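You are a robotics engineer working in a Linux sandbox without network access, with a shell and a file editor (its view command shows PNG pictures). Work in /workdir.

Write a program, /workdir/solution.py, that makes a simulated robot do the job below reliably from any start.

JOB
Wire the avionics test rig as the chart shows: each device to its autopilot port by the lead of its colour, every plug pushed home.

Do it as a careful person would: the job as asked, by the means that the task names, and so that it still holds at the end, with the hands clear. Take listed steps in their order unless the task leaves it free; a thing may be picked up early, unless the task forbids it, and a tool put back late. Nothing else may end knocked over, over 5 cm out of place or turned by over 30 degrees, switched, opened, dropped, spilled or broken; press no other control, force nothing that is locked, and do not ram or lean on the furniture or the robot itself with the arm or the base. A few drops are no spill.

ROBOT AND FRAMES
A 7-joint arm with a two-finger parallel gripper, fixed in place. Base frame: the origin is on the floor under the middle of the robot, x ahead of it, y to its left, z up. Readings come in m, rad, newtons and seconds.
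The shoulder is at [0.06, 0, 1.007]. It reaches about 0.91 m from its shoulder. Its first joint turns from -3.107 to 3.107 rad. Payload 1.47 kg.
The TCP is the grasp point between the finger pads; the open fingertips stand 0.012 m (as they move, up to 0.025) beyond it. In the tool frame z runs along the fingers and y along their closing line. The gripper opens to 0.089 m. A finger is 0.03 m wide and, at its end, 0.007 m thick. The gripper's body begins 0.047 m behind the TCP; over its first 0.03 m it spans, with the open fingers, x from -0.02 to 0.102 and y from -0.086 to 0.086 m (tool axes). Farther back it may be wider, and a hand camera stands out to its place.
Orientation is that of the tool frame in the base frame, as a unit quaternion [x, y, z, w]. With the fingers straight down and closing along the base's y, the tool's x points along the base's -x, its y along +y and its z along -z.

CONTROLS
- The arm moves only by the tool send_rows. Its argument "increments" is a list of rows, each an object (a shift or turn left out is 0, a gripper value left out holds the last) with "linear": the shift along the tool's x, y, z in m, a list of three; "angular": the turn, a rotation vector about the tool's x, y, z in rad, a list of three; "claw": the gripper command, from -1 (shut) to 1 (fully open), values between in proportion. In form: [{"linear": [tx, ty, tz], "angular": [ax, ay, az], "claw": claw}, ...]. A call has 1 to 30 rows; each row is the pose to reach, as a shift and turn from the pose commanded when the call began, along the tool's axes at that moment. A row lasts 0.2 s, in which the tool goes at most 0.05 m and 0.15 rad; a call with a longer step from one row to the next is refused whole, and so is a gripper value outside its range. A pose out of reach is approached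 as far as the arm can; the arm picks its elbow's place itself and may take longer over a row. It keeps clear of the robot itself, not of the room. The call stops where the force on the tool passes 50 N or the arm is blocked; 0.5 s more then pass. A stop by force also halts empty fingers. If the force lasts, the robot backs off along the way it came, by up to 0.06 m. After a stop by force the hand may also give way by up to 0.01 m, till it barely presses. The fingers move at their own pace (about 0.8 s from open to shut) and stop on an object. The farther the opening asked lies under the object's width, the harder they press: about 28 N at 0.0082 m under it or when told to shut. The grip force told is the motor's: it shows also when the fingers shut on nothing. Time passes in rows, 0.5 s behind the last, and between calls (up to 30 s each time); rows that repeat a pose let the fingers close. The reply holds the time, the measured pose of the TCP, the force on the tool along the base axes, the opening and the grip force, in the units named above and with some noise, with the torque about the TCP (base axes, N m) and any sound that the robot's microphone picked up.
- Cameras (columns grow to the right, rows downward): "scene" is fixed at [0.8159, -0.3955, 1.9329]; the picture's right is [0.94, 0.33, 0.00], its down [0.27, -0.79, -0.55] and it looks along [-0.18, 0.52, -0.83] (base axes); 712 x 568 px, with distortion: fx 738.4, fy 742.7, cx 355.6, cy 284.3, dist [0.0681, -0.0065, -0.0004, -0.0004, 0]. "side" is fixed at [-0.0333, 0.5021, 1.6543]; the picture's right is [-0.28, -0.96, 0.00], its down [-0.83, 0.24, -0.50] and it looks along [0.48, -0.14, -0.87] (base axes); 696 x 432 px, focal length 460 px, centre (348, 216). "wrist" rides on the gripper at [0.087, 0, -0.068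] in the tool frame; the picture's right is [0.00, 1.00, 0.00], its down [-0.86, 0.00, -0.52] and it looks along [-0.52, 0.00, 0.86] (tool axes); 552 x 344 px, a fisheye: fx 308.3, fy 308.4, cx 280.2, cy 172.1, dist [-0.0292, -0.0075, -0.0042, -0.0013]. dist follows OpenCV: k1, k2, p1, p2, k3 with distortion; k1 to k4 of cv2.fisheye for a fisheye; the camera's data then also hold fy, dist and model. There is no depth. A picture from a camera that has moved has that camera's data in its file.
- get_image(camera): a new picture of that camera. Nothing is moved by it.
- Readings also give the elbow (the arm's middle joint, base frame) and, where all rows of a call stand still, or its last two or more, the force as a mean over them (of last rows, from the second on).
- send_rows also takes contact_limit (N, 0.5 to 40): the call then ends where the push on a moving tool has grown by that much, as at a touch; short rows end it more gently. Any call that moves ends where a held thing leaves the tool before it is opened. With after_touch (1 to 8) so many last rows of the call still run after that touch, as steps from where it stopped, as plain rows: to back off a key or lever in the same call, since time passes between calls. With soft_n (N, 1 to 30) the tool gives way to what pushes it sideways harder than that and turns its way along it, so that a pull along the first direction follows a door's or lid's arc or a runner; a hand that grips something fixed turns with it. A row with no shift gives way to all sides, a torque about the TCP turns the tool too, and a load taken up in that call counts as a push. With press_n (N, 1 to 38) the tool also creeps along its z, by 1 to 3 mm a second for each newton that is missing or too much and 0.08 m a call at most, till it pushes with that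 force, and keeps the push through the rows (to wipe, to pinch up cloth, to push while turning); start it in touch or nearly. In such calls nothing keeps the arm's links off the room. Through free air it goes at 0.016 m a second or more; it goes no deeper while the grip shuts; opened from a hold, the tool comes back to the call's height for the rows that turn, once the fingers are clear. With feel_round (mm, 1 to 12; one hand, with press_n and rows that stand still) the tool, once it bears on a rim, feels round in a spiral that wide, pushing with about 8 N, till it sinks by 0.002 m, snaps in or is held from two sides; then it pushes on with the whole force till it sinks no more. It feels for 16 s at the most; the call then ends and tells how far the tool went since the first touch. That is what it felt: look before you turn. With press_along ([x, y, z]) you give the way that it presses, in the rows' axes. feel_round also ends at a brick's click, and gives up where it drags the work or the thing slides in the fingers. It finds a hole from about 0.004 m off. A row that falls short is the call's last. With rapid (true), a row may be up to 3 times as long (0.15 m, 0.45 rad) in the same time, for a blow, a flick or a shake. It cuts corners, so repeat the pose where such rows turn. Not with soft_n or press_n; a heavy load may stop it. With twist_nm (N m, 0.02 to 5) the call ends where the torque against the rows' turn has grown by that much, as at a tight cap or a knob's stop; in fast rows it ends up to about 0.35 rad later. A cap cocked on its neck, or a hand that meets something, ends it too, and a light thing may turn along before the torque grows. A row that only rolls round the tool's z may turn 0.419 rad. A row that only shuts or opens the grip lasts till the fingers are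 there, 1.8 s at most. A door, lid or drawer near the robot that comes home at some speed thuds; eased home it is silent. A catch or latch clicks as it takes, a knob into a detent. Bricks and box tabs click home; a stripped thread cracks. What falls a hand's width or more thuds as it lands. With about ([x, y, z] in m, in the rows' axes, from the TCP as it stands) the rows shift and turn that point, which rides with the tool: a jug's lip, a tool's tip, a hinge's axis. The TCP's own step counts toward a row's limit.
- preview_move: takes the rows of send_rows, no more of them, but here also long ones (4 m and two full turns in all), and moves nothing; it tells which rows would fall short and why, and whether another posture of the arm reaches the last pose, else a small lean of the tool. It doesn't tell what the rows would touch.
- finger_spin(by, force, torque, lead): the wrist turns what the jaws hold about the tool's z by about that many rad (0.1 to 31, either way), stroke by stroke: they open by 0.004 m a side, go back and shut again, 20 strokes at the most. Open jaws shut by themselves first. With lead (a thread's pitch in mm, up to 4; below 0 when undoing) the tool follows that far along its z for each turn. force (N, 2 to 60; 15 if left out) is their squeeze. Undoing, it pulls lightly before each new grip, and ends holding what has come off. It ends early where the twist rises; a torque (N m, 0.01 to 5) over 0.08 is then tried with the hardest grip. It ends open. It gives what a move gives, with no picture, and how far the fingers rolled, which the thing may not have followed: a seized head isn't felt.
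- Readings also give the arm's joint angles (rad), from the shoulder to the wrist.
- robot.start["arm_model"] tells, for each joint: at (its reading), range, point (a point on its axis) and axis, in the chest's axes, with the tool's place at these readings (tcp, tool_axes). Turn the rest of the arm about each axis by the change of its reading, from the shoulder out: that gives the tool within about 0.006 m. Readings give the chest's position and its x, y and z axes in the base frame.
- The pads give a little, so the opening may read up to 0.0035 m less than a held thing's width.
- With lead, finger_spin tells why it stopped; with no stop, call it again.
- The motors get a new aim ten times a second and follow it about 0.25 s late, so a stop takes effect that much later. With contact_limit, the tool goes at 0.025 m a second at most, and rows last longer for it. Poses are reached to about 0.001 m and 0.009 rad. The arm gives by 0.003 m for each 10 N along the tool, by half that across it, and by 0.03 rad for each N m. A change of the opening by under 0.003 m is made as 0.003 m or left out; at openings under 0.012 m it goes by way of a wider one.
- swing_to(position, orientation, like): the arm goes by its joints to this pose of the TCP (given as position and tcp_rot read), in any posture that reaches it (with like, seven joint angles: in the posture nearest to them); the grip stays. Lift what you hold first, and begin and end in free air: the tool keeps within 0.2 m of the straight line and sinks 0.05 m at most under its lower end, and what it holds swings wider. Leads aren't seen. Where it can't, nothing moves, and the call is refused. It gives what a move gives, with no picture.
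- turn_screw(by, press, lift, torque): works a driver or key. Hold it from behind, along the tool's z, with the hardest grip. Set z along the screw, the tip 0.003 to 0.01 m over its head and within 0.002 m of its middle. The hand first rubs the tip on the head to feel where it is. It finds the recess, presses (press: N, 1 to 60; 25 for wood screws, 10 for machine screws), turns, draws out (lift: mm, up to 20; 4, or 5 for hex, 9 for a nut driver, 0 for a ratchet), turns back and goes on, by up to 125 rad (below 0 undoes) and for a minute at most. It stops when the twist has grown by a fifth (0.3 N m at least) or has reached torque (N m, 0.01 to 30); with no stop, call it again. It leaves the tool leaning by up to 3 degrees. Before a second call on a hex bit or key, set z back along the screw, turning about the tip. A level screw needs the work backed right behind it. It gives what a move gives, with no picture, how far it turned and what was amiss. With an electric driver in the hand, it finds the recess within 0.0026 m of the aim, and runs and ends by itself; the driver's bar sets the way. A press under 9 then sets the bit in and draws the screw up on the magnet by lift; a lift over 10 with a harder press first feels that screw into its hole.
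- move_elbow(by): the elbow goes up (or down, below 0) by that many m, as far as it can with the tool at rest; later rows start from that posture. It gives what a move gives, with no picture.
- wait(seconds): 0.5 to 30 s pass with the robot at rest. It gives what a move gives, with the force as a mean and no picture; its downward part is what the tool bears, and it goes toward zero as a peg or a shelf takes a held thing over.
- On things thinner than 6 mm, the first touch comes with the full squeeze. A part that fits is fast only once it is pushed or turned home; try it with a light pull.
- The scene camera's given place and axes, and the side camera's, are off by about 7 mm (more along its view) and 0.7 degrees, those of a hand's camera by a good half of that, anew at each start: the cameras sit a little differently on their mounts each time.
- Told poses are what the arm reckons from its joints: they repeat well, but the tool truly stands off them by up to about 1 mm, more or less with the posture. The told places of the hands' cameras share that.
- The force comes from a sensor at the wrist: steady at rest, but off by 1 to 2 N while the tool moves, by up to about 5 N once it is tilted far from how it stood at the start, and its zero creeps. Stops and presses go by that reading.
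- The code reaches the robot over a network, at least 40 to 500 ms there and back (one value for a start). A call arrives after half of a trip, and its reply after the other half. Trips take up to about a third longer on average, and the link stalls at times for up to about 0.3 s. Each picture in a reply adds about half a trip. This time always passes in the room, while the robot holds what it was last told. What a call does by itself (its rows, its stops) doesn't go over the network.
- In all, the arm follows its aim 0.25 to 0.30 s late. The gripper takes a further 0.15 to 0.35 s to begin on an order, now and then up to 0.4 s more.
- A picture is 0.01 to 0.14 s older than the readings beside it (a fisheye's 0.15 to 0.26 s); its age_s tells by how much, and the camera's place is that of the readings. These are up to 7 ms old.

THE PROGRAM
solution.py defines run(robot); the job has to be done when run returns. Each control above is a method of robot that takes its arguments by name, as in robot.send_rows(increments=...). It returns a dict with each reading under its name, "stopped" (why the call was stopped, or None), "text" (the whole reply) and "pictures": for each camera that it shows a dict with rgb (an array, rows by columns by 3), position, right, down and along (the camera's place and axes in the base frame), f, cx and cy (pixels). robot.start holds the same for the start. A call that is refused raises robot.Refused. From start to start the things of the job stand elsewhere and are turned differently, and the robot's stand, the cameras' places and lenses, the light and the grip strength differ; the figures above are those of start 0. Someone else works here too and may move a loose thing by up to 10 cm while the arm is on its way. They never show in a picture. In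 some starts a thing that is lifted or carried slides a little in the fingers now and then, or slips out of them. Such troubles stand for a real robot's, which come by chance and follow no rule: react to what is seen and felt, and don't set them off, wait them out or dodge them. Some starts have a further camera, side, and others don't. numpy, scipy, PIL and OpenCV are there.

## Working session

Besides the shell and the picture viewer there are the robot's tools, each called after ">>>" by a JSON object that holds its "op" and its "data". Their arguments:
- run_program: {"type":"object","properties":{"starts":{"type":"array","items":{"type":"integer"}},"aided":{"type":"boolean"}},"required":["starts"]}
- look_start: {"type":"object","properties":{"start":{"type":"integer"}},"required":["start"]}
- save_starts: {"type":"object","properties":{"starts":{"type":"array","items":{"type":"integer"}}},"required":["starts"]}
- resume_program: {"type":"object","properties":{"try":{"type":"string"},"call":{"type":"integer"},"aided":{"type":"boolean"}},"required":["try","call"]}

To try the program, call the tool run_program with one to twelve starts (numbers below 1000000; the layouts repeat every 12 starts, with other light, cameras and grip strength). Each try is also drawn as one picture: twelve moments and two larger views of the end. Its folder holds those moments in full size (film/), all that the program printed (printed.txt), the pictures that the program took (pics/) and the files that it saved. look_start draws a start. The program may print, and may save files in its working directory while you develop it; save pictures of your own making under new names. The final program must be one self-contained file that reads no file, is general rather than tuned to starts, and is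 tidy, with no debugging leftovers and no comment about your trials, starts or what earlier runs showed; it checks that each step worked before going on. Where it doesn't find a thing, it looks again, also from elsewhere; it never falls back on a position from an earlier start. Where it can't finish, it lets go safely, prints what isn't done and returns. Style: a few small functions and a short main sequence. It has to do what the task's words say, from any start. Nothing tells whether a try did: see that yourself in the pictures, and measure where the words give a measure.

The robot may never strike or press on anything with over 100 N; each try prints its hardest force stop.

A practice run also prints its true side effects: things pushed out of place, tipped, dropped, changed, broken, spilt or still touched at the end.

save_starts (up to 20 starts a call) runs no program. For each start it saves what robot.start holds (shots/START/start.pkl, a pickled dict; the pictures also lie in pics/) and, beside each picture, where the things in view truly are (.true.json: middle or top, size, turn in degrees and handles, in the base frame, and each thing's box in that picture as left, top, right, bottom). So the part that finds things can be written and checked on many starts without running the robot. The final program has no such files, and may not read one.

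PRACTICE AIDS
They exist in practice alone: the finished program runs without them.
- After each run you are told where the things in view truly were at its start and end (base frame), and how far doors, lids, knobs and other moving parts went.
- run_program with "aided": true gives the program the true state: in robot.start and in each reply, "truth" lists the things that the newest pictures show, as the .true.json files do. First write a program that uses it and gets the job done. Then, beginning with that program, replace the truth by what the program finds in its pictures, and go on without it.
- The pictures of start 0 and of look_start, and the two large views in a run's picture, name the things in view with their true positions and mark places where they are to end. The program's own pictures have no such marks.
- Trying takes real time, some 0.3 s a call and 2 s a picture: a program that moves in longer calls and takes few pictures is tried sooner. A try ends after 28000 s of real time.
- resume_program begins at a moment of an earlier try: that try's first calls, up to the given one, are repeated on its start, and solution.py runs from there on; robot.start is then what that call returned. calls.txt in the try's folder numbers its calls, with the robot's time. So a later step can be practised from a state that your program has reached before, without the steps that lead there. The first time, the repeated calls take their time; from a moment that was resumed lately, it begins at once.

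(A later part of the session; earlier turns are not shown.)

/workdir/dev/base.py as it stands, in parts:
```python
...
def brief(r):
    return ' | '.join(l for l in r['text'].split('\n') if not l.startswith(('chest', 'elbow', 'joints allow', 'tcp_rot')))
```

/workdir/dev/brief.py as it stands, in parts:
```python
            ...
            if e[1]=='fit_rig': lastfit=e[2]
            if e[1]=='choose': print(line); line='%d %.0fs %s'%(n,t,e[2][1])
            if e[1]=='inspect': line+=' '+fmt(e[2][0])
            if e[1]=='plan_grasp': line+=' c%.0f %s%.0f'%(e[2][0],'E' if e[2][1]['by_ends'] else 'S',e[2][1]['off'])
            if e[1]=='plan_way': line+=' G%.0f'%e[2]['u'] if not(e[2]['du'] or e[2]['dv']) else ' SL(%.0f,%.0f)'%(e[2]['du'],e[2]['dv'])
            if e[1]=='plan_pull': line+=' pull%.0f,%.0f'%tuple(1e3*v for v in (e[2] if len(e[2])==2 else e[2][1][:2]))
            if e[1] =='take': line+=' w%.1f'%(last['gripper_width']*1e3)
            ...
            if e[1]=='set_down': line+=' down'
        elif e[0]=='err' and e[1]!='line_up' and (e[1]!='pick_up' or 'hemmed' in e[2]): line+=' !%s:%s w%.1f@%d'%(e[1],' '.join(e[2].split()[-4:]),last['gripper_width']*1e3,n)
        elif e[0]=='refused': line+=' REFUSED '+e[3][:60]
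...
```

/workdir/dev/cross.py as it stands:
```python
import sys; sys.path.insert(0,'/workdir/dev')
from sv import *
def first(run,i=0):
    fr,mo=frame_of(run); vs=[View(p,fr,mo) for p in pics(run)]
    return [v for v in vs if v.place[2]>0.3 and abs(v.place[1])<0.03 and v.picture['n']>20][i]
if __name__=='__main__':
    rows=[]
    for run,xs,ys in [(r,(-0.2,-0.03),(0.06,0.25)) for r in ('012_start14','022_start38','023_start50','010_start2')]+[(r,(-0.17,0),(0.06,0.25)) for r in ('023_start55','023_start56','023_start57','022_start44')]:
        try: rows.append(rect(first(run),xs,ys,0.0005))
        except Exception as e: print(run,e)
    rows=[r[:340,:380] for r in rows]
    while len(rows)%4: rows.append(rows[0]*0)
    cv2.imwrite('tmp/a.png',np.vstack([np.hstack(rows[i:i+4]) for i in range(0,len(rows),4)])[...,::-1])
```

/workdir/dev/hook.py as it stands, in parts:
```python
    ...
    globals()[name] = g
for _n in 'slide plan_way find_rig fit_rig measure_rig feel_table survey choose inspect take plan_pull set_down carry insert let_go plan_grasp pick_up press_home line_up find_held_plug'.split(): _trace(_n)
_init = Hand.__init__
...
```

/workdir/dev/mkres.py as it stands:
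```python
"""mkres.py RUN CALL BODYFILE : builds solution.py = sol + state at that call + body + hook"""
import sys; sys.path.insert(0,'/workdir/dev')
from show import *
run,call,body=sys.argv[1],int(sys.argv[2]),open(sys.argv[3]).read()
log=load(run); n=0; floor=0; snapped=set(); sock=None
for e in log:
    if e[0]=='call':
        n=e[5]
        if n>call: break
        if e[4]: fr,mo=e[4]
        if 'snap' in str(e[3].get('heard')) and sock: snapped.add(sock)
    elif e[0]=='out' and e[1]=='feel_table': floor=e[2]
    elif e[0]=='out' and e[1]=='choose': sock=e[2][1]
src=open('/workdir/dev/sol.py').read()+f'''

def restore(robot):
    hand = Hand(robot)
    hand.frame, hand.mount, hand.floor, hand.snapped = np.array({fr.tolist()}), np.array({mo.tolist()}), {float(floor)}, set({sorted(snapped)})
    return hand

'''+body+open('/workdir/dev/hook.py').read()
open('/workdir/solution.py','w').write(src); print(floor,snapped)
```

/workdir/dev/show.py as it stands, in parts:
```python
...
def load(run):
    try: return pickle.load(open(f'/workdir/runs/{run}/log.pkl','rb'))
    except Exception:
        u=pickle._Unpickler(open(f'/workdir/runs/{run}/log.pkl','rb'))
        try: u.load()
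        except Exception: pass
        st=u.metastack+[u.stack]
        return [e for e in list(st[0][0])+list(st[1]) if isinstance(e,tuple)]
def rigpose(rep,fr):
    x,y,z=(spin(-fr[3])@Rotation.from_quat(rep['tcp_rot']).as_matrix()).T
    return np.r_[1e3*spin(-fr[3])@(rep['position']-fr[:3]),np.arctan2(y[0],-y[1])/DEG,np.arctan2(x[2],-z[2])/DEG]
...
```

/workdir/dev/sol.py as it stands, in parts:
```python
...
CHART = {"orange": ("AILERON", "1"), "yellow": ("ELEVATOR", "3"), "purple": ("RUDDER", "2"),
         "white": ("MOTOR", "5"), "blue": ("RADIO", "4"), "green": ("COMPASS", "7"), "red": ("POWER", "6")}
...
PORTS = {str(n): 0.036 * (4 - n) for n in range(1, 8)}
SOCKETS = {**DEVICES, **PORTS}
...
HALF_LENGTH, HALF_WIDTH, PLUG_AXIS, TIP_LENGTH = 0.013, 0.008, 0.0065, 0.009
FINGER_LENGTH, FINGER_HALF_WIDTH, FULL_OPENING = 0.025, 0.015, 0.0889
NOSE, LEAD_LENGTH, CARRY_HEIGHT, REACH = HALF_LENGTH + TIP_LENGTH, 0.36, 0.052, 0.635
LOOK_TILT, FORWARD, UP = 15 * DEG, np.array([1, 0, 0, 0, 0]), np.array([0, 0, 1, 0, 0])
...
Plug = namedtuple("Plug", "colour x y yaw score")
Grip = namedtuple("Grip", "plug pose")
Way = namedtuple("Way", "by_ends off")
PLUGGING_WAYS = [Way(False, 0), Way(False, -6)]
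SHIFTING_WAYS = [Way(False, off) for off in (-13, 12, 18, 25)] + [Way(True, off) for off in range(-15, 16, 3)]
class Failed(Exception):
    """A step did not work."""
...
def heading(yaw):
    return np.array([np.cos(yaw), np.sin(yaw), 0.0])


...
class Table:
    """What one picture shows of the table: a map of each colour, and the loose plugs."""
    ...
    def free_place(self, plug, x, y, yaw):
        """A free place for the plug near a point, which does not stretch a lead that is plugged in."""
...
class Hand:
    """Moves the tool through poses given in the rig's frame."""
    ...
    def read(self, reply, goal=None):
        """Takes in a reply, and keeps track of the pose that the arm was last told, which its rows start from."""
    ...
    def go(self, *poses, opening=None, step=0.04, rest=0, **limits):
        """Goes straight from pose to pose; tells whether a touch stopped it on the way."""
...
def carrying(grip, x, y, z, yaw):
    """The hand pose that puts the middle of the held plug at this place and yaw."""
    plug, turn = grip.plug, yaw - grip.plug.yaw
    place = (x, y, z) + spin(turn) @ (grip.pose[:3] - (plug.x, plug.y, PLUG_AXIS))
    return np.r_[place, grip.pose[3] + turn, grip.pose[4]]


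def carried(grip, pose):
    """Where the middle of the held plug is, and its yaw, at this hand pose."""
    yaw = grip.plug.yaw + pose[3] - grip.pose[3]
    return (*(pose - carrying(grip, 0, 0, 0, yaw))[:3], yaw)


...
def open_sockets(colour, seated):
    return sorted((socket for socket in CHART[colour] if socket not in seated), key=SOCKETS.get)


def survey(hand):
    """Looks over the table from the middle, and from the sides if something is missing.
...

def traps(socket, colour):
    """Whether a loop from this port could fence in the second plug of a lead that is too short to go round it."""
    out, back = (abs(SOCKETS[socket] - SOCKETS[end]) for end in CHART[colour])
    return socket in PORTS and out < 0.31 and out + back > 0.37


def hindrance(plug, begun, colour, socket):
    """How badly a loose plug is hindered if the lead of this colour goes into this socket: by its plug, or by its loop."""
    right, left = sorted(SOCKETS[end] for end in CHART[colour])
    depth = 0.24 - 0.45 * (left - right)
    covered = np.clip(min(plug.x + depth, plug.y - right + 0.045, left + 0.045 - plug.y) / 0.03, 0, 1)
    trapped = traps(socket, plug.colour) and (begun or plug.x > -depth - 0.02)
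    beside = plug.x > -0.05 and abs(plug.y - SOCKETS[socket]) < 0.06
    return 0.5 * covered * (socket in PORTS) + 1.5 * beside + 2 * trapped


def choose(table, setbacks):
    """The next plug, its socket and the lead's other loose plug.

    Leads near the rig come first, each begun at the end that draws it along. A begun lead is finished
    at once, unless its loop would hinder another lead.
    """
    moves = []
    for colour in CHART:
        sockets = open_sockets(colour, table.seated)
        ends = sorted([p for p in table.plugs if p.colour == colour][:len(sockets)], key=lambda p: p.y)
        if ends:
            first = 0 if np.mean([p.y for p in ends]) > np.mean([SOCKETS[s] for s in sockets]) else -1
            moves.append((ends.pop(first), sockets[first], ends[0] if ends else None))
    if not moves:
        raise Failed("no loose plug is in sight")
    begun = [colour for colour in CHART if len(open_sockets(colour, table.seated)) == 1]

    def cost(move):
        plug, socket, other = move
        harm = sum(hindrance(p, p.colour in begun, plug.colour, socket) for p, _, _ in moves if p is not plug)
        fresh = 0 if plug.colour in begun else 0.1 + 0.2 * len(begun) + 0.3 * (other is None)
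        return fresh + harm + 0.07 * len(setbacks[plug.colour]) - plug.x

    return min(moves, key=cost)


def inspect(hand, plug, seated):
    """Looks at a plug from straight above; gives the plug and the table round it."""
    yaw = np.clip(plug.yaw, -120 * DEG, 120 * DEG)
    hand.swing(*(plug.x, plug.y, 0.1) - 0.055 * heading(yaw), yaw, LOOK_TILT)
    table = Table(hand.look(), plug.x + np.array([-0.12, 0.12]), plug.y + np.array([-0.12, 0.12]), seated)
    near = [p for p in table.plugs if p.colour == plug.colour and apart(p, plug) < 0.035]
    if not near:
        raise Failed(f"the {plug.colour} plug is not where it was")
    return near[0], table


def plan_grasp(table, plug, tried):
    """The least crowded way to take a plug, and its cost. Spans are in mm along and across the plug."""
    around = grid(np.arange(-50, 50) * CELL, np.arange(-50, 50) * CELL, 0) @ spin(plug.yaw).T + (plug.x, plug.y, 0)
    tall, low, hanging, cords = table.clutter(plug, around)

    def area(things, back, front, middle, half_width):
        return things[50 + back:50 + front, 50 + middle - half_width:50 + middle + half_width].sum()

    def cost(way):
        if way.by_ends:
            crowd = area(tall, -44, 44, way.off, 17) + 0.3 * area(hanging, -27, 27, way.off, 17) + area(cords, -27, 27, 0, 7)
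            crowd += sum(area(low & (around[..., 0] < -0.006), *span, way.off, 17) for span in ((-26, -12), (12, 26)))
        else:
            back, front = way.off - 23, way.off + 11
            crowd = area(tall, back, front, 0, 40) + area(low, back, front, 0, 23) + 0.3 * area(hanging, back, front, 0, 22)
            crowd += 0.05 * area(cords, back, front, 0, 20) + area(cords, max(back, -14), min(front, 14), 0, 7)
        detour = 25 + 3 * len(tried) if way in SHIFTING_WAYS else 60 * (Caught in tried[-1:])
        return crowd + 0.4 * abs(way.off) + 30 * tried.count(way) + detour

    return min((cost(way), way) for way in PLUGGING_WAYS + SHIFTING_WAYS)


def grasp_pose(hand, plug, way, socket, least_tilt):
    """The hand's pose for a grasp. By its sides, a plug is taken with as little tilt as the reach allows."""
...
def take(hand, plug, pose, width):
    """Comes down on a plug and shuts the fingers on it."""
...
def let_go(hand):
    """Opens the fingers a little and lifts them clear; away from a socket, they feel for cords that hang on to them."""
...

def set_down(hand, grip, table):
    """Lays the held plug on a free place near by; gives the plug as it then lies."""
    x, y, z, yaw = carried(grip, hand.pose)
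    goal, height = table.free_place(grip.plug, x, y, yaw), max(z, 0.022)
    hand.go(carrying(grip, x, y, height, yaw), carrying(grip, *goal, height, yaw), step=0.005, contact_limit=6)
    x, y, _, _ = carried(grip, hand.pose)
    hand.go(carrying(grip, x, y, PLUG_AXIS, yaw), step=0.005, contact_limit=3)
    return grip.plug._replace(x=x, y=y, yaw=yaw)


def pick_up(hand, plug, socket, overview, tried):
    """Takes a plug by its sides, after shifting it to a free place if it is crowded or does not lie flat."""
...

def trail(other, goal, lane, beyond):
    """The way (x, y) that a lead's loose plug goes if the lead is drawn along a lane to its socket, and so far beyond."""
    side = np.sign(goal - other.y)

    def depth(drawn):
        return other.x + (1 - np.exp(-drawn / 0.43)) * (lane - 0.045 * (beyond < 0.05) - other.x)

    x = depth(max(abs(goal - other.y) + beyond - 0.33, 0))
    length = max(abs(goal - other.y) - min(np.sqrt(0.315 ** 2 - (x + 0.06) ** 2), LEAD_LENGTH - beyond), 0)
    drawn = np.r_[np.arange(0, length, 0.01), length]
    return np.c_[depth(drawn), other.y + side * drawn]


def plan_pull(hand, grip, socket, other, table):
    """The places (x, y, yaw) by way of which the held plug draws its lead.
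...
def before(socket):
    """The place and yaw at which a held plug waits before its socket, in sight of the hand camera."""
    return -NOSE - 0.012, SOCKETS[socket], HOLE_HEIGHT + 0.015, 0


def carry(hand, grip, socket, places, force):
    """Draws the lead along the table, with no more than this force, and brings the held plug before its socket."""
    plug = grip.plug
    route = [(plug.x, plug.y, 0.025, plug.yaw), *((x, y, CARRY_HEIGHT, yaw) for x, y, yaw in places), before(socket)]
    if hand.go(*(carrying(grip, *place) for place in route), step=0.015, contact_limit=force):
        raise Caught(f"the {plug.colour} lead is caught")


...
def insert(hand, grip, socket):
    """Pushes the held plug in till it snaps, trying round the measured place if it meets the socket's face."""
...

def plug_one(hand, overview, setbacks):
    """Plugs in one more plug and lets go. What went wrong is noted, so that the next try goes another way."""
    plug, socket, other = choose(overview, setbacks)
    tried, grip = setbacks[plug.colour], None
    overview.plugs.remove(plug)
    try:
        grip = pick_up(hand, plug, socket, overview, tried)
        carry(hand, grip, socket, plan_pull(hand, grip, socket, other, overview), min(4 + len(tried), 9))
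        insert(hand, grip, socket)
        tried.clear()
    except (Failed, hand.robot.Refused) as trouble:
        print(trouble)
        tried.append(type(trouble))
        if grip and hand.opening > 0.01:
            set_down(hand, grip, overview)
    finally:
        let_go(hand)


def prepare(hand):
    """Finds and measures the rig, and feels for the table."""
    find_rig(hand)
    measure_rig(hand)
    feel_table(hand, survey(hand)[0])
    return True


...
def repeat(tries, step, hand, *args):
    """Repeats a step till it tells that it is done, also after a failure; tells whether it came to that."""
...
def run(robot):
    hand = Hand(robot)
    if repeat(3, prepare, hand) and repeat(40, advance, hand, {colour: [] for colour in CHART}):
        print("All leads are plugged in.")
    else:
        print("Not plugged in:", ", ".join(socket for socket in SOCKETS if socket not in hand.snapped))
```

View /workdir/tmp/a.png

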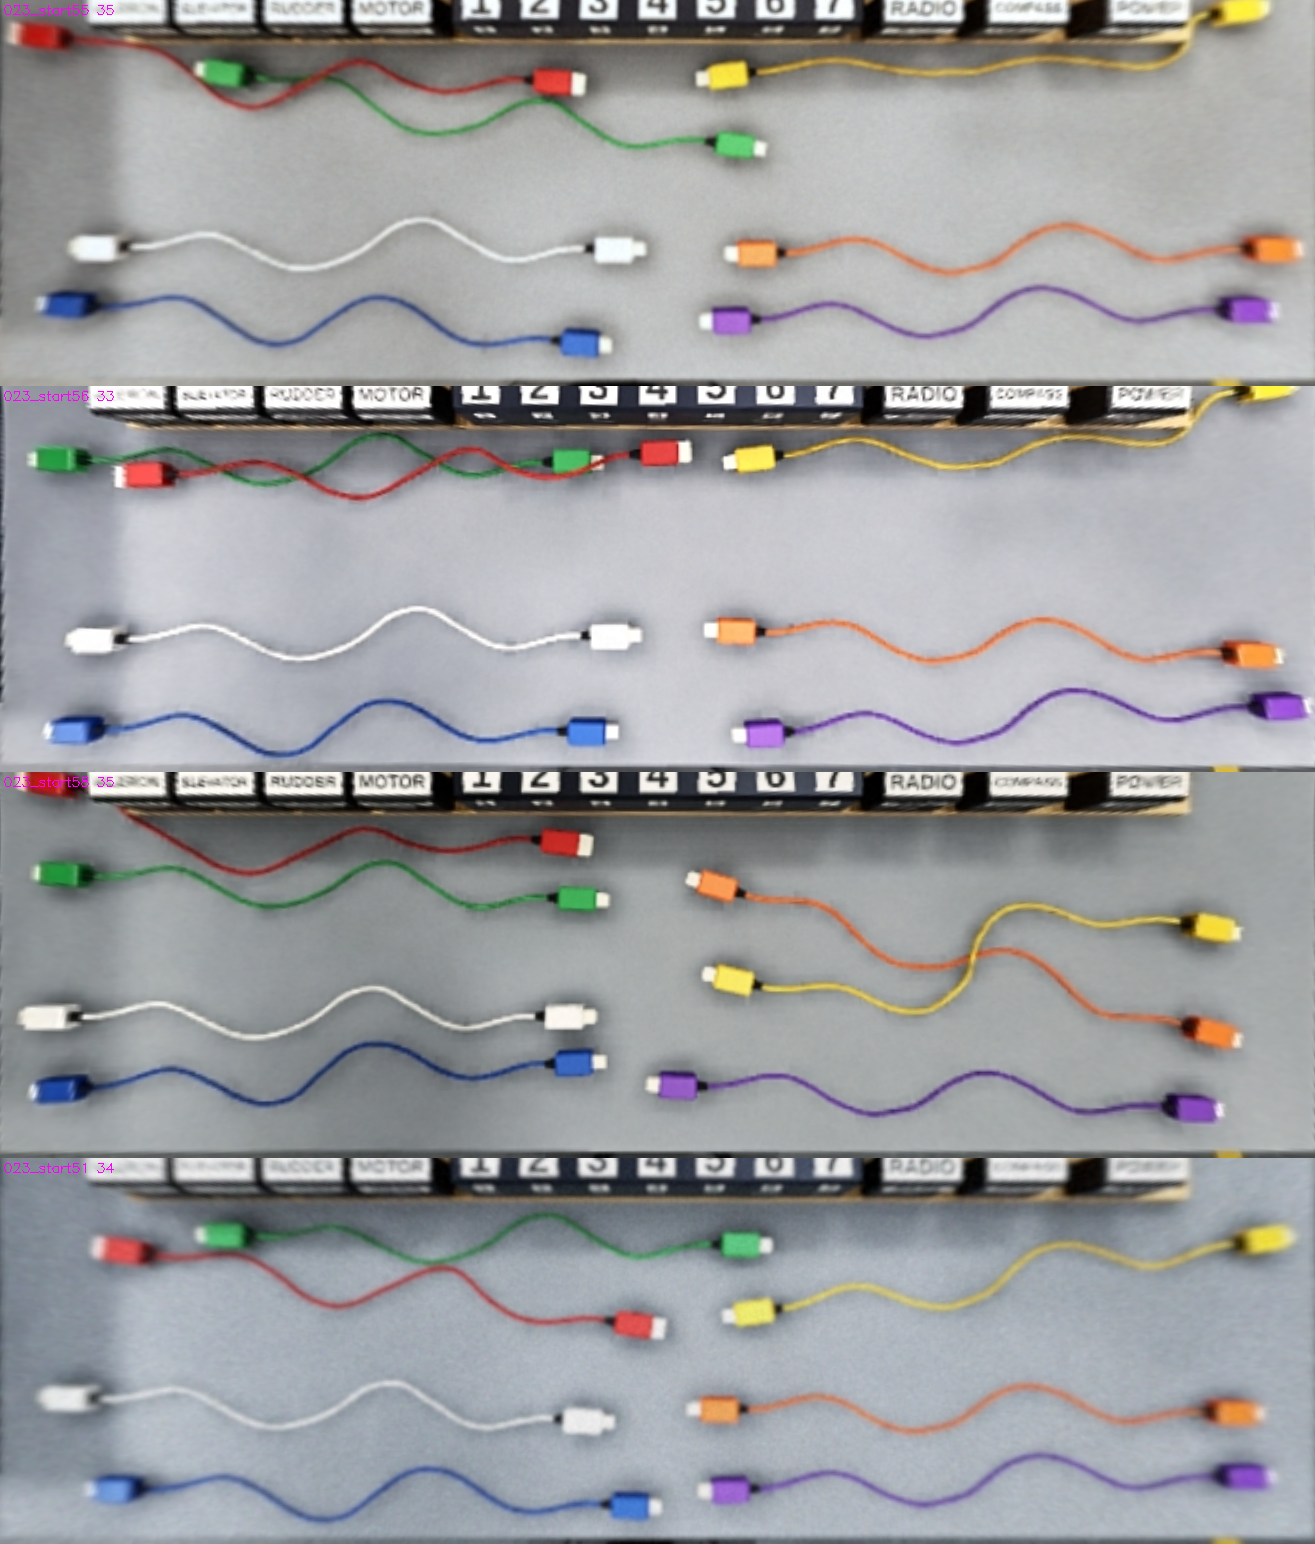

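```bash
cd /workdir; python - <<'E'
import re
s=open('dev/sol.py').read()
a=s.index('def traps(socket, colour):'); b=s.index('def inspect(hand')
s=s[:a]+'''def traps(socket, colour):
    """Whether a loop from this port could fence in the second plug of a lead that is too short to go round it."""
    out, back = (abs(SOCKETS[socket] - SOCKETS[end]) for end in CHART[colour])
    return socket in PORTS and out < 0.31 and out + back > 0.37


def hindrance(plug, begun, colour):
    """How badly a loose plug would be hindered by the loop that the lead of this colour is to make."""
    right, left = sorted(SOCKETS[end] for end in CHART[colour])
    depth = 0.24 - 0.45 * (left - right)
    covered = np.clip(min(plug.x + depth, plug.y - right + 0.045, left + 0.045 - plug.y) / 0.03, 0, 1)
    trapped = traps(CHART[colour][1], plug.colour) and (begun or plug.x > -depth - 0.02)
    return 0.5 * covered + 2 * trapped


def next_moves(table):
    """For each unfinished lead: the plug that draws it along, that plug's socket, and the other loose plug."""
    moves = []
    for colour in CHART:
        sockets = open_sockets(colour, table.seated)
        ends = sorted([p for p in table.plugs if p.colour == colour][:len(sockets)], key=lambda p: p.y)
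        if ends:
            first = 0 if np.mean([p.y for p in ends]) > np.mean([SOCKETS[s] for s in sockets]) else -1
            moves.append(Move(ends.pop(first), sockets[first], ends[0] if ends else None, False))
    if not moves:
        raise Failed("no loose plug is in sight")
    return moves


def choose(table, setbacks):
    """The next move. A begun lead is finished first; then comes the one near the rig that hinders the others least.

    A plug that lies right under one of that lead's sockets has to make way before.
    """
    moves = next_moves(table)
    begun = [colour for colour in CHART if len(open_sockets(colour, table.seated)) == 1]

    def cost(move):
        colour = move.plug.colour
        harm = sum(hindrance(m.plug, m.plug.colour in begun, colour) for m in moves if m is not move)
        rank = 0.1 * harm - 0.3 if colour in begun else harm + 0.3 * (move.other is None)
        return rank + 0.07 * max(len(setbacks[colour]) - 2, 0) - move.plug.x

    best = min(moves, key=cost)
    for move in moves:
        gap = min(abs(move.plug.y - SOCKETS[socket]) for socket in open_sockets(best.plug.colour, table.seated))
        if move is not best and move.plug.x > -0.05 and gap < 0.06 and len(setbacks[move.plug.colour]) < 3:
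            return move._replace(making_way=True)
    return best


'''+s[b:]
s=s.replace('''Way = namedtuple("Way", "by_ends off")
''','''Move = namedtuple("Move", "plug socket other making_way")
Way = namedtuple("Way", "by_ends off")
''')
s=s.replace('''    """The least crowded way to take a plug, and its cost. Spans are in mm along and across the plug."""''','''    """The least crowded way to take a plug. Spans are in mm along and across the plug."""''')
s=s.replace('''    return min((cost(way), way) for way in PLUGGING_WAYS + SHIFTING_WAYS)
''','''    best = min(PLUGGING_WAYS + SHIFTING_WAYS, key=cost)
    if cost(best) > 70 + 35 * len(tried):
        raise Failed(f"the {plug.colour} plug is hemmed in")
    return best
''')
a=s.index('def set_down(hand, grip, table):'); b=s.index('def trail(other')
s=s[:a]+'''def set_down(hand, grip, table, ahead=0):
    """Lays the held plug on a free place near by, or so far ahead of it."""
    x, y, z, yaw = carried(grip, hand.pose)
    goal, height = table.free_place(grip.plug, *((x, y) + ahead * heading(yaw)[:2]), yaw), max(z, 0.022)
    hand.go(carrying(grip, x, y, height, yaw), carrying(grip, *goal, height, yaw), step=0.005, contact_limit=6)
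    x, y, _, _ = carried(grip, hand.pose)
    hand.go(carrying(grip, x, y, PLUG_AXIS, yaw), step=0.005, contact_limit=3)


def straighten(hand, grip, table):
    """Draws the held plug away from its lead's seated end till the cord is taut, which takes hooks and kinks out of it."""
    plug, ends = grip.plug, CHART[grip.plug.colour]
    for socket in table.seated.intersection(ends):
        side = np.sign(np.mean([SOCKETS[end] for end in ends]) - SOCKETS[socket])
        yaw = side * np.arccos((np.clip(plug.x, -0.2, -0.08) + 0.03) / LEAD_LENGTH)
        x, y, z, turned = carried(grip, hand.pose)
        slack, taut = (carrying(grip, *((-0.03, SOCKETS[socket], 0.04) + length * heading(yaw)), yaw) for length in (0.28, 0.38))
        if not hand.go(carrying(grip, x, y, max(z, 0.04), turned), slack, step=0.01, contact_limit=5):
            hand.go(taut, step=0.002, contact_limit=3)


def shift(hand, grip, way, making_way, table):
    """Moves a plug that is crowded, in the way or on its side to a free place."""
    plug = grip.plug
    if way in SHIFTING_WAYS and not way.by_ends:
        drawn = (plug.x, plug.y, PLUG_AXIS + 0.002) + np.sign(way.off) * 0.025 * heading(plug.yaw)
        hand.go(carrying(grip, *drawn, plug.yaw), step=0.005, contact_limit=4)
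    if hand.opening < FLAT_WIDTH:
        straighten(hand, grip, table)
    set_down(hand, grip, table, 0.05 * making_way)


'''+s[b:]
s=s.replace('''NOSE, LEAD_LENGTH,''','''FLAT_WIDTH = HALF_WIDTH + PLUG_AXIS
NOSE, LEAD_LENGTH,''')
a=s.index('def plug_one(hand, overview, setbacks):'); b=s.index('def prepare(hand):')
s=s[:a]+'''def pick_up(hand, move, seated, tried):
    """Takes a plug in the best way that is left; gives the grip and that way."""
    plug, table = inspect(hand, move.plug, seated)
    way = plan_grasp(table, plug, tried)
    tried.append(way)
    pose = grasp_pose(hand, plug, way, move.socket, 16 if NoseUp in tried else 6)
    return take(hand, plug, pose, 2 * (HALF_LENGTH if way.by_ends else HALF_WIDTH)), way


def make_move(hand, move, overview, tried):
    """Plugs a plug in, or only shifts it, and lets go. What went wrong is noted, so that the next try goes another way."""
    grip = None
    overview.plugs.remove(move.plug)
    try:
        grip, way = pick_up(hand, move, overview.seated, tried)
        if way in SHIFTING_WAYS or move.making_way or hand.opening < FLAT_WIDTH:
            shift(hand, grip, way, move.making_way, overview)
        else:
            carry(hand, grip, move.socket, plan_pull(hand, grip, move.socket, move.other, overview), min(4 + len(tried), 9))
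            insert(hand, grip, move.socket)
            tried.clear()
    except (Failed, hand.robot.Refused) as trouble:
        print(trouble)
        tried.append(type(trouble))
        if grip and hand.opening > 0.01:
            if isinstance(trouble, Caught):
                straighten(hand, grip, overview)
            set_down(hand, grip, overview)
    finally:
        let_go(hand)


'''+s[b:]
s=s.replace('''        plug_one(hand, overview, setbacks)
''','''        move = choose(overview, setbacks)
        make_move(hand, move, overview, setbacks[move.plug.colour])
''')
s=s.replace('repeat(40, advance','repeat(60, advance')
open('dev/sol.py','w').write(s)
E
cat > dev/order.py <<'E'
import sys; sys.path.insert(0,'/workdir/dev')
from sv import *
import sol
for n in range(48,60):
    log=load('023_start%d'%n)
    plugs0=[Plug(**p) for p in [e for e in log if e[0]=='out' and e[1]=='survey'][1][2][0][0]]
    class T: pass
    t=T(); t.plugs=list(plugs0); t.seated=set(); seq=[]
    while len(t.seated)<14 and len(seq)<25:
        try: p,s,o,mw=sol.choose(t,{c:[] for c in CHART})
        except Failed: break
        t.plugs.remove(p)
        if mw or (p.x>-0.043):
            seq.append('(%s%s)'%(p.colour[0],'!'*mw)); t.plugs.append(p._replace(x=-0.057,y=p.y+0.05*mw*np.sin(p.yaw))); continue
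        seq.append(s[:3]); t.seated.add(s)
        if o is not None:
            t.plugs.remove(o); side=np.sign(SOCKETS[s]-o.y); x=np.clip(0.62*p.x+0.38*o.x-0.018,-0.2,-0.06)
            y=SOCKETS[s]-side*np.sqrt(0.315**2-(x+0.06)**2)
            t.plugs.append(o._replace(x=x,y=y) if side*(y-o.y)>0 else o)
        elif len(sol.open_sockets(p.colour,t.seated))==1:
            t.plugs.append(p._replace(x=-0.08,y=SOCKETS[s]-np.sign(SOCKETS[s])*0.31))
    print(n%12,' '.join(seq))
E
python dev/order.py; cat dev/show.py | head -20
```

```text
0 COM 7 POW 6 (y) ELE 3 AIL 1 5 MOT RUD 2 RAD 4
1 AIL 1 COM 7 POW 6 ELE 3 5 MOT RAD 4 RUD 2
2 COM 7 (y) (y) 5 MOT ELE 3 POW 6 RAD 4 AIL 1 RUD 2
3 (g) COM 7 AIL 1 ELE 3 POW 6 5 MOT RUD 2 RAD 4
4 (g) COM 7 AIL 1 (y) ELE 3 POW 6 5 MOT RAD 4 RUD 2
5 COM 7 AIL 1 POW 6 ELE 3 5 MOT RUD 2 RAD 4
6 (y!) (g) COM 7 ELE 3 POW 6 5 MOT AIL 1 RAD 4 RUD 2
7 (y!) COM 7 (r) POW 6 ELE 3 AIL 1 5 MOT RUD 2 RAD 4
8 (y!) (r) (g) COM 7 POW 6 AIL 1 5 MOT RAD 4 RUD 2 ELE 3
9 COM 7 (y!) POW 6 RAD 4 5 MOT AIL 1 RUD 2 ELE 3
10 COM 7 (r!) AIL 1 POW 6 ELE 3 5 MOT RAD 4 RUD 2
11 (g) COM 7 AIL 1 ELE 3 POW 6 5 MOT RAD 4 RUD 2
"""show.py RUN [from [to]] : one line per logged step"""
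import sys,pickle; sys.path.insert(0,'/workdir/dev')
from sol import *
def load(run):
    try: return pickle.load(open(f'/workdir/runs/{run}/log.pkl','rb'))
    except Exception:
        u=pickle._Unpickler(open(f'/workdir/runs/{run}/log.pkl','rb'))
        try: u.load()
        except Exception: pass
        st=u.metastack+[u.stack]
        return [e for e in list(st[0][0])+list(st[1]) if isinstance(e,tuple)]
def rigpose(rep,fr):
    x,y,z=(spin(-fr[3])@Rotation.from_quat(rep['tcp_rot']).as_matrix()).T
    return np.r_[1e3*spin(-fr[3])@(rep['position']-fr[:3]),np.arctan2(y[0],-y[1])/DEG,np.arctan2(x[2],-z[2])/DEG]
def fmt(a):
    if isinstance(a,dict):
        if 'score' in a: return '%s(%.0f,%.0f,%.0f°,%.2f)'%(a['colour'][0],a['x']*1e3,a['y']*1e3,a['yaw']/DEG,a['score'])
        return ' '.join(fmt(v) for v in a.values())
    if isinstance(a,(list,tuple)): return ' '.join(fmt(x) for x in a if x is not None)
    if isinstance(a,np.ndarray): return '['+' '.join('%.4f'%x for x in a.ravel())+']'
```

```bash
cd /workdir; python - <<'E'
s=open('dev/sol.py').read()
a=s.index('def hindrance(plug, begun, colour):'); b=s.index('def next_moves(table):')
s=s[:a]+'''def fenced_in(plug, begun, colour):
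    """Whether a loose plug's lead could no longer be finished once the lead of this colour is."""
    device, port = CHART[colour]
    depth = 0.26 - 0.45 * abs(SOCKETS[device] - SOCKETS[port])
    return traps(port, plug.colour) and (begun or plug.x > -depth)


def step_aside(plug, sockets):
    """How far a loose plug has to go ahead, along y, so that no cord from these sockets will lie on it."""
    gaps = [SOCKETS[socket] - plug.y for socket in sockets if abs(SOCKETS[socket] - plug.y) < 0.05]
    return gaps[0] + np.copysign(0.065, plug.yaw) if gaps and plug.x > -0.125 else 0


'''+s[b:]
a=s.index('def choose(table, setbacks):'); b=s.index('def inspect(hand')
s=s[:a]+'''def choose(table, setbacks):
    """The next move. A begun lead is finished first; then comes the one nearest to the rig that fences no other in.

    Before a lead is begun, the plugs that lie under its sockets have to step aside.
    """
    moves = next_moves(table)
    begun = [colour for colour in CHART if len(open_sockets(colour, table.seated)) == 1]

    def in_the_way(colour):
        others = [m._replace(aside=step_aside(m.plug, CHART[colour])) for m in moves if m.plug.colour != colour]
        return [m for m in others if m.aside and colour not in begun and len(setbacks[m.plug.colour]) < 3]

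    def cost(move):
        colour = move.plug.colour
        fenced = sum(fenced_in(m.plug, m.plug.colour in begun, colour) for m in moves if m is not move)
        rank = 0.2 * fenced - 0.3 if colour in begun else 2 * fenced + 0.3 * (move.other is None)
        return rank + 0.03 * len(in_the_way(colour)) + 0.07 * max(len(setbacks[colour]) - 2, 0) - move.plug.x

    best = min(moves, key=cost)
    return (in_the_way(best.plug.colour) + [best])[0]


'''+s[b:]
s=s.replace('"plug socket other making_way"','"plug socket other aside"').replace('ends[0] if ends else None, False))','ends[0] if ends else None, 0))')
s=s.replace('''def set_down(hand, grip, table, ahead=0):
    """Lays the held plug on a free place near by, or so far ahead of it."""''','''def set_down(hand, grip, table, aside=0):
    """Lays the held plug on a free place near by, or so far aside along y."""''')
s=s.replace('''*((x, y) + ahead * heading(yaw)[:2]), yaw)''','''x, y + aside, yaw)''')
s=s.replace('def shift(hand, grip, way, making_way, table):','def shift(hand, grip, way, aside, table):').replace('table, 0.05 * making_way)','table, aside)').replace('move.making_way','move.aside')
open('dev/sol.py','w').write(s)
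s=open('dev/order.py').read()
s=s.replace("y=p.y+0.05*mw*np.sin(p.yaw))); continue","y=p.y+mw)); t.plugs.sort(key=lambda q:-q.score); continue").replace("'!'*mw","'%+.0f'%(mw*1e3) if mw else ''").replace("x=-0.057,","x=min(p.x,-0.057),")
open('dev/order.py','w').write(s)
E
python dev/order.py
```

```text
0 COM 7 (r-107) (y) ELE 3 POW 6 AIL 1 5 MOT RUD 2 RAD 4
1 (o+32) COM 7 (r-18) AIL 1 (y+36) POW 6 ELE 3 5 MOT RAD 4 RUD 2
2 COM 7 (y) ELE 3 5 MOT RAD 4 AIL 1 RUD 2 POW 6
3 (y+23) (g) COM 7 (r-46) ELE 3 POW 6 AIL 1 5 MOT RUD 2 RAD 4
4 (g) COM 7 (r-41) (y) ELE 3 POW 6 5 MOT AIL 1 RAD 4 RUD 2
5 COM 7 (r-87) ELE 3 POW 6 AIL 1 5 MOT RUD 2 RAD 4
6 (y+31) (g) COM 7 ELE 3 POW 6 5 MOT AIL 1 RAD 4 RUD 2
7 COM 7 (r-103) (y) ELE 3 POW 6 5 MOT AIL 1 RUD 2 RAD 4
8 (y+63) (r) (g) COM 7 POW 6 ELE 3 AIL 1 5 MOT RAD 4 RUD 2
9 COM 7 (r-86) ELE 3 (b-113) POW 6 RAD 4 5 MOT AIL 1 RUD 2
10 COM 7 (o+35) (y+47) (r) POW 6 AIL 1 ELE 3 5 MOT RAD 4 RUD 2
11 (g) COM 7 (r-33) ELE 3 POW 6 AIL 1 5 MOT RAD 4 RUD 2
```

```bash
cd /workdir; python - <<'E'
s=open('dev/sol.py').read()
s=s.replace("0.03 * len(in_the_way(colour))","2 * sum(abs(m.aside) for m in in_the_way(colour))").replace("if gaps and plug.x > -0.125 else 0","if gaps and plug.x > -0.115 else 0")
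s=s.replace("abs(SOCKETS[socket] - plug.y) < 0.05]","abs(SOCKETS[socket] - plug.y) < 0.045]")
open('dev/sol.py','w').write(s)
E
python dev/order.py
```

```text
0 COM 7 (y) ELE 3 POW 6 AIL 1 5 MOT RUD 2 RAD 4
1 AIL 1 COM 7 (y+36) POW 6 ELE 3 5 MOT RAD 4 RUD 2
2 COM 7 (y) ELE 3 5 MOT RAD 4 AIL 1 RUD 2 POW 6
3 (y+23) (g) COM 7 AIL 1 (y+36) POW 6 ELE 3 5 MOT RUD 2 RAD 4
4 (g) COM 7 (r-41) (y) ELE 3 POW 6 5 MOT AIL 1 RAD 4 RUD 2
5 COM 7 AIL 1 (y+46) POW 6 ELE 3 5 MOT RUD 2 RAD 4
6 (y+31) (g) COM 7 ELE 3 POW 6 5 MOT AIL 1 RAD 4 RUD 2
7 COM 7 (y+43) (r) POW 6 ELE 3 5 MOT AIL 1 RUD 2 RAD 4
8 (y+27) (g) COM 7 (y+36) (r) POW 6 ELE 3 AIL 1 5 MOT RAD 4 RUD 2
9 COM 7 (y+25) POW 6 ELE 3 RAD 4 5 MOT AIL 1 RUD 2
10 COM 7 (r-26) AIL 1 (y+47) POW 6 ELE 3 5 MOT RAD 4 RUD 2
11 (g) COM 7 (r-33) ELE 3 POW 6 AIL 1 5 MOT RAD 4 RUD 2
```

```bash
cd /workdir; cat > dev/t41.py <<'E'
import sys; sys.path.insert(0,'/workdir/dev')
from cross import *
disc=cv2.getStructuringElement(cv2.MORPH_ELLIPSE,(21,21))
for lay in (2,3,7,8,9,10,0,5):
  for run in ['012_start%d'%(12+lay),'013_start%d'%(24+lay),'022_start%d'%(36+lay),'023_start%d'%(48+lay)]:
    try: v=first(run)
    except Exception: continue
    t=Table(v,(-0.27,0.06),(-0.49,0.49),set())
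    m={c:np.uint8(t.maps[c]>0.5) for c in CHART}; out=[]
    for a in CHART:
        gaps=cv2.morphologyEx(m[a],cv2.MORPH_CLOSE,disc)>m[a]
        for b in CHART:
            n=int((gaps&(m[b]>0)).sum())
            if n>1: out.append('%s/%s %d'%(b[0],a[0],n))
    print(lay,run,', '.join(out))
E
python dev/t41.py
```

```text
2 012_start14 r/o 14, o/y 8, b/p 3, r/p 9, g/w 3, p/b 31, r/b 3, o/r 2, p/r 37
2 013_start26 o/y 2
2 022_start38 y/o 85, r/o 27, o/y 29, b/p 14, r/p 4, g/w 6, p/b 24, w/g 2, o/r 12, p/r 29, b/r 8
2 023_start50 y/o 228, r/o 10, o/y 27, r/p 4, p/b 25, o/r 12, p/r 28
3 012_start15 y/o 4, r/o 29, o/y 13, o/r 12
3 013_start27 r/o 13, o/y 8, o/r 4
3 022_start39 y/o 116, r/o 187, o/y 63, o/r 327
3 023_start51 y/o 4, r/o 23, o/y 7, o/r 52
7 012_start19 y/o 145, r/o 38, o/y 14, o/r 118
7 013_start31 y/o 45, r/o 35, o/y 37, o/r 71
7 022_start43 y/o 468, r/o 77, o/y 28, g/y 2, o/r 151
7 023_start55 y/o 224, r/o 25, o/y 79, o/r 38
8 012_start20 y/o 32, r/o 97, o/y 67, o/g 22, y/g 16, o/r 62
8 013_start32 y/o 117, r/o 90, o/y 143, g/y 5, r/y 2, o/r 89
8 022_start44 y/o 237, r/o 81, o/y 72, g/y 3, o/g 3, y/g 5, o/r 93
8 023_start56 y/o 4, r/o 114, o/y 47, r/y 6, o/g 8, y/g 4, r/g 3, o/r 68
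9 012_start21 y/o 2, r/o 13, o/y 3, b/w 66, o/r 13
9 013_start33 y/o 7, r/o 52, o/y 4, b/w 101, w/b 4, o/r 31
9 022_start45 y/o 2, r/o 22, o/y 4, b/w 24, o/r 118
9 023_start57 y/o 3, r/o 24, o/y 13, b/w 29, o/r 48
10 012_start22 y/o 14, r/o 52, o/y 59, o/r 42
10 013_start34 y/o 33, r/o 23, o/y 51, o/r 6
10 022_start46 y/o 30, r/o 21, o/y 30, o/r 31
10 023_start58 y/o 22, r/o 29, o/y 43, o/r 5
0 012_start12 r/o 19, o/y 15, o/r 22
0 013_start24 r/o 19, o/y 9
0 022_start36 r/o 28, o/y 5, o/r 14
0 023_start48 r/o 11, o/y 6, o/r 8
5 012_start17 y/o 16, r/o 39, o/y 12, o/r 43
5 013_start29 r/o 67, o/r 112
5 022_start41 y/o 2, r/o 27, o/y 12, o/r 8
5 023_start53 y/o 4, r/o 31, o/y 8, o/r 16
```

```bash
cd /workdir; for w in 0 0.5; do for x in 0.085 0.1; do sed -e "s/2 \* sum(abs(m.aside)/$w * sum(abs(m.aside)/; s/plug.x > -0.115/plug.x > -$x/" dev/sol.py > tmp/sol.py; echo w $w x $x; (cd tmp; sed "s#^import sol#import importlib.util as u; sp=u.spec_from_file_location('s2','/workdir/tmp/sol.py'); sol=u.module_from_spec(sp); sp.loader.exec_module(sol)#" ../dev/order.py > o.py; python o.py); done; done; rm tmp/sol.py
```

```text
w 0 x 0.085
0 COM 7 (y) ELE 3 POW 6 AIL 1 5 MOT RUD 2 RAD 4
1 (o+32) COM 7 AIL 1 POW 6 ELE 3 5 MOT RAD 4 RUD 2
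2 COM 7 (y) ELE 3 5 MOT RAD 4 AIL 1 RUD 2 POW 6
3 (y+23) (g) COM 7 ELE 3 POW 6 AIL 1 5 MOT RUD 2 RAD 4
4 (g) COM 7 (y) ELE 3 POW 6 5 MOT AIL 1 RAD 4 RUD 2
5 COM 7 (r-87) ELE 3 POW 6 AIL 1 5 MOT RUD 2 RAD 4
6 (y+31) (g) COM 7 ELE 3 POW 6 5 MOT AIL 1 RAD 4 RUD 2
7 (y+43) (g-81) (r) POW 6 COM 7 ELE 3 5 MOT AIL 1 RUD 2 RAD 4
8 (y+63) (r) (g) COM 7 (r-28) ELE 3 POW 6 AIL 1 5 MOT RAD 4 RUD 2
9 COM 7 ELE 3 POW 6 RAD 4 5 MOT AIL 1 RUD 2
10 (o+35) (r) (r-26) AIL 1 POW 6 COM 7 ELE 3 5 MOT RAD 4 RUD 2
11 (g) COM 7 (r-33) ELE 3 POW 6 AIL 1 5 MOT RAD 4 RUD 2
w 0 x 0.1
0 COM 7 (y) ELE 3 POW 6 AIL 1 5 MOT RUD 2 RAD 4
1 (o+32) COM 7 AIL 1 POW 6 ELE 3 5 MOT RAD 4 RUD 2
2 COM 7 (y) ELE 3 5 MOT RAD 4 AIL 1 RUD 2 POW 6
3 (y+23) (g) COM 7 (r-46) ELE 3 POW 6 AIL 1 5 MOT RUD 2 RAD 4
4 (g) COM 7 (y) ELE 3 POW 6 5 MOT AIL 1 RAD 4 RUD 2
5 COM 7 (r-87) ELE 3 POW 6 AIL 1 5 MOT RUD 2 RAD 4
6 (y+31) (g) COM 7 ELE 3 POW 6 5 MOT AIL 1 RAD 4 RUD 2
7 (y+43) (g-81) (r) POW 6 COM 7 ELE 3 5 MOT AIL 1 RUD 2 RAD 4
8 (y+63) (r) (g) COM 7 (r-28) ELE 3 POW 6 AIL 1 5 MOT RAD 4 RUD 2
9 COM 7 ELE 3 POW 6 RAD 4 5 MOT AIL 1 RUD 2
10 (o+35) (r) (r-26) AIL 1 POW 6 COM 7 ELE 3 5 MOT RAD 4 RUD 2
11 (g) COM 7 (r-33) ELE 3 POW 6 AIL 1 5 MOT RAD 4 RUD 2
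w 0.5 x 0.085
0 COM 7 (y) ELE 3 POW 6 AIL 1 5 MOT RUD 2 RAD 4
1 AIL 1 COM 7 POW 6 ELE 3 5 MOT RAD 4 RUD 2
2 COM 7 (y) ELE 3 5 MOT RAD 4 AIL 1 RUD 2 POW 6
3 (y+23) (g) COM 7 ELE 3 POW 6 AIL 1 5 MOT RUD 2 RAD 4
4 (g) COM 7 (y) ELE 3 POW 6 5 MOT AIL 1 RAD 4 RUD 2
5 COM 7 (y+46) POW 6 ELE 3 AIL 1 5 MOT RUD 2 RAD 4
6 (y+31) (g) COM 7 ELE 3 POW 6 5 MOT AIL 1 RAD 4 RUD 2
7 COM 7 (y+43) (r) POW 6 ELE 3 5 MOT AIL 1 RUD 2 RAD 4
8 (y+27) (g) (y+36) (r) COM 7 POW 6 ELE 3 AIL 1 5 MOT RAD 4 RUD 2
9 COM 7 ELE 3 POW 6 RAD 4 5 MOT AIL 1 RUD 2
10 (o+35) (r) POW 6 AIL 1 COM 7 ELE 3 5 MOT RAD 4 RUD 2
11 (g) COM 7 (r-33) ELE 3 POW 6 AIL 1 5 MOT RAD 4 RUD 2
w 0.5 x 0.1
0 COM 7 (y) ELE 3 POW 6 AIL 1 5 MOT RUD 2 RAD 4
1 AIL 1 COM 7 POW 6 ELE 3 5 MOT RAD 4 RUD 2
2 COM 7 (y) ELE 3 5 MOT RAD 4 AIL 1 RUD 2 POW 6
3 (y+23) (g) COM 7 (r-46) ELE 3 POW 6 AIL 1 5 MOT RUD 2 RAD 4
4 (g) COM 7 (y) ELE 3 POW 6 5 MOT AIL 1 RAD 4 RUD 2
5 COM 7 (y+46) POW 6 ELE 3 AIL 1 5 MOT RUD 2 RAD 4
6 (y+31) (g) COM 7 ELE 3 POW 6 5 MOT AIL 1 RAD 4 RUD 2
7 COM 7 (y+43) (r) POW 6 ELE 3 5 MOT AIL 1 RUD 2 RAD 4
8 (y+27) (g) (y+36) (r) COM 7 POW 6 ELE 3 AIL 1 5 MOT RAD 4 RUD 2
9 COM 7 ELE 3 POW 6 RAD 4 5 MOT AIL 1 RUD 2
10 (o+35) (r) POW 6 AIL 1 COM 7 ELE 3 5 MOT RAD 4 RUD 2
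11 (g) COM 7 (r-33) ELE 3 POW 6 AIL 1 5 MOT RAD 4 RUD 2
```

```bash
cd /workdir; python - <<'E'
s=open('dev/sol.py').read()
a=s.index('def choose(table, setbacks):'); b=s.index('def inspect(hand')
s=s[:a]+'''def choose(table, setbacks):
    """The next move. A begun lead is finished first; then comes the one nearest to the rig that fences no other in.

    Before a lead is begun, the plugs that lie under its sockets have to step aside.
    """
    moves = next_moves(table)
    begun = [colour for colour in CHART if len(open_sockets(colour, table.seated)) == 1]

    def cost(move):
        colour, tried = move.plug.colour, setbacks[move.plug.colour]
        fenced = sum(fenced_in(m.plug, m.plug.colour in begun, colour) for m in moves if m is not move)
        rank = 0.2 * fenced - 0.3 if colour in begun else 2 * fenced + 0.3 * (move.other is None)
        just_shifted = any(isinstance(last, Way) for last in tried[-1:])
        return rank - 0.15 * just_shifted + 0.07 * max(len(tried) - 2, 0) - move.plug.x

    best = min(moves, key=cost)
    for move in moves:
        aside = step_aside(move.plug, CHART[best.plug.colour])
        if aside and move is not best and best.plug.colour not in begun and len(setbacks[move.plug.colour]) < 2:
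            return move._replace(aside=aside)
    return best


'''+s[b:]
s=s.replace("plug.x > -0.115 else 0","plug.x > -0.085 else 0")
s=s.replace('''    tried.append(way)
    pose = grasp''','''    tried.append(None if move.aside else way)
    pose = grasp''')
open('dev/sol.py','w').write(s)
s=open('dev/order.py').read()
s=s.replace("seq=[]","seq=[]; sb={c:[] for c in CHART}").replace("sol.choose(t,{c:[] for c in CHART})","sol.choose(t,sb)").replace("            seq.append('(%s","            sb[p.colour].append(None if mw else sol.Way(True,0)); seq.append('(%s").replace("seq.append(s[:3]);","seq.append(s[:3]); sb[p.colour]=[];")
open('dev/order.py','w').write(s)
s=open('dev/hook.py').read()
s=s.replace("'slide plan_way find_rig","'straighten find_rig")
open('dev/hook.py','w').write(s)
s=open('dev/brief.py').read()
s=s.replace("line='%d %.0fs %s'%(n,t,e[2][1])","line='%d %.0fs %s'%(n,t,(e[2]['socket']+(' ASIDE%.0f'%(e[2]['aside']*1e3) if e[2]['aside'] else '')) if isinstance(e[2],dict) else e[2][1])")
s=s.replace("if e[1]=='plan_grasp': line+=' c%.0f %s%.0f'%(e[2][0],'E' if e[2][1]['by_ends'] else 'S',e[2][1]['off'])","""if e[1]=='plan_grasp':
                w=e[2] if isinstance(e[2],dict) else e[2][1]; line+=' %s%.0f'%('E' if w['by_ends'] else 'S',w['off'])
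            if e[1]=='straighten': line+=' STR(%.0f,%.0f,%s)'%(*rigpose(last,fr)[:2],'touch' if last['stopped'] else '')""")
s=s.replace("(e[1]!='pick_up' or 'hemmed' in e[2])","e[1]!='pick_up'")
open('dev/brief.py','w').write(s)
s=open('dev/mkres.py').read()
s=s.replace("sock=e[2][1]","sock=e[2]['socket'] if isinstance(e[2],dict) else e[2][1]")
open('dev/mkres.py','w').write(s)
E
python dev/order.py
cat > dev/x_kink.py <<'E'

def run(robot):
    hand = Hand(robot)
    prepare(hand)
    sb = {colour: [] for colour in CHART}
    kinked = set()
    for _ in range(11):
        overview, doubtful = survey(hand)
        move = choose(overview, sb)
        colour = move.plug.colour
        if move.other is None and len(open_sockets(colour, overview.seated)) == 1 and colour not in kinked:
            kinked.add(colour)
            try:
                grip, way = pick_up(hand, move, overview.seated, [])
                p = grip.plug
                back = (p.x, p.y, 0) - 0.15 * heading(p.yaw)
                hand.go(carrying(grip, p.x, p.y, 0.04, p.yaw), carrying(grip, *back[:2], 0.035, p.yaw), step=0.015, contact_limit=5)
                hand.go(carrying(grip, *back[:2], 0.012, p.yaw), step=0.005, contact_limit=3)
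                print('kinked', colour, way)
            except Failed as e:
                print(e)
            let_go(hand)
        else:
            make_move(hand, move, overview, sb[colour])

E
cat dev/sol.py dev/x_kink.py dev/hook.py > solution.py
```

```text
0 COM 7 (y) ELE 3 POW 6 AIL 1 5 MOT RUD 2 RAD 4
1 (o+32) COM 7 AIL 1 POW 6 ELE 3 5 MOT RAD 4 RUD 2
2 COM 7 (y) ELE 3 5 MOT RAD 4 AIL 1 RUD 2 POW 6
3 (y+23) (g) COM 7 ELE 3 POW 6 AIL 1 5 MOT RUD 2 RAD 4
4 (g) COM 7 (y) ELE 3 POW 6 5 MOT AIL 1 RAD 4 RUD 2
5 COM 7 (r-87) ELE 3 POW 6 AIL 1 5 MOT RUD 2 RAD 4
6 (y+31) (g) COM 7 ELE 3 POW 6 5 MOT AIL 1 RAD 4 RUD 2
7 (y+43) (g-81) (r) POW 6 COM 7 ELE 3 5 MOT AIL 1 RUD 2 RAD 4
8 (y+63) (r) POW 6 (g) COM 7 ELE 3 AIL 1 5 MOT RAD 4 RUD 2
9 COM 7 ELE 3 POW 6 RAD 4 5 MOT AIL 1 RUD 2
10 (o+35) (r) POW 6 AIL 1 COM 7 ELE 3 5 MOT RAD 4 RUD 2
11 (g) COM 7 (r-33) ELE 3 POW 6 AIL 1 5 MOT RAD 4 RUD 2
```

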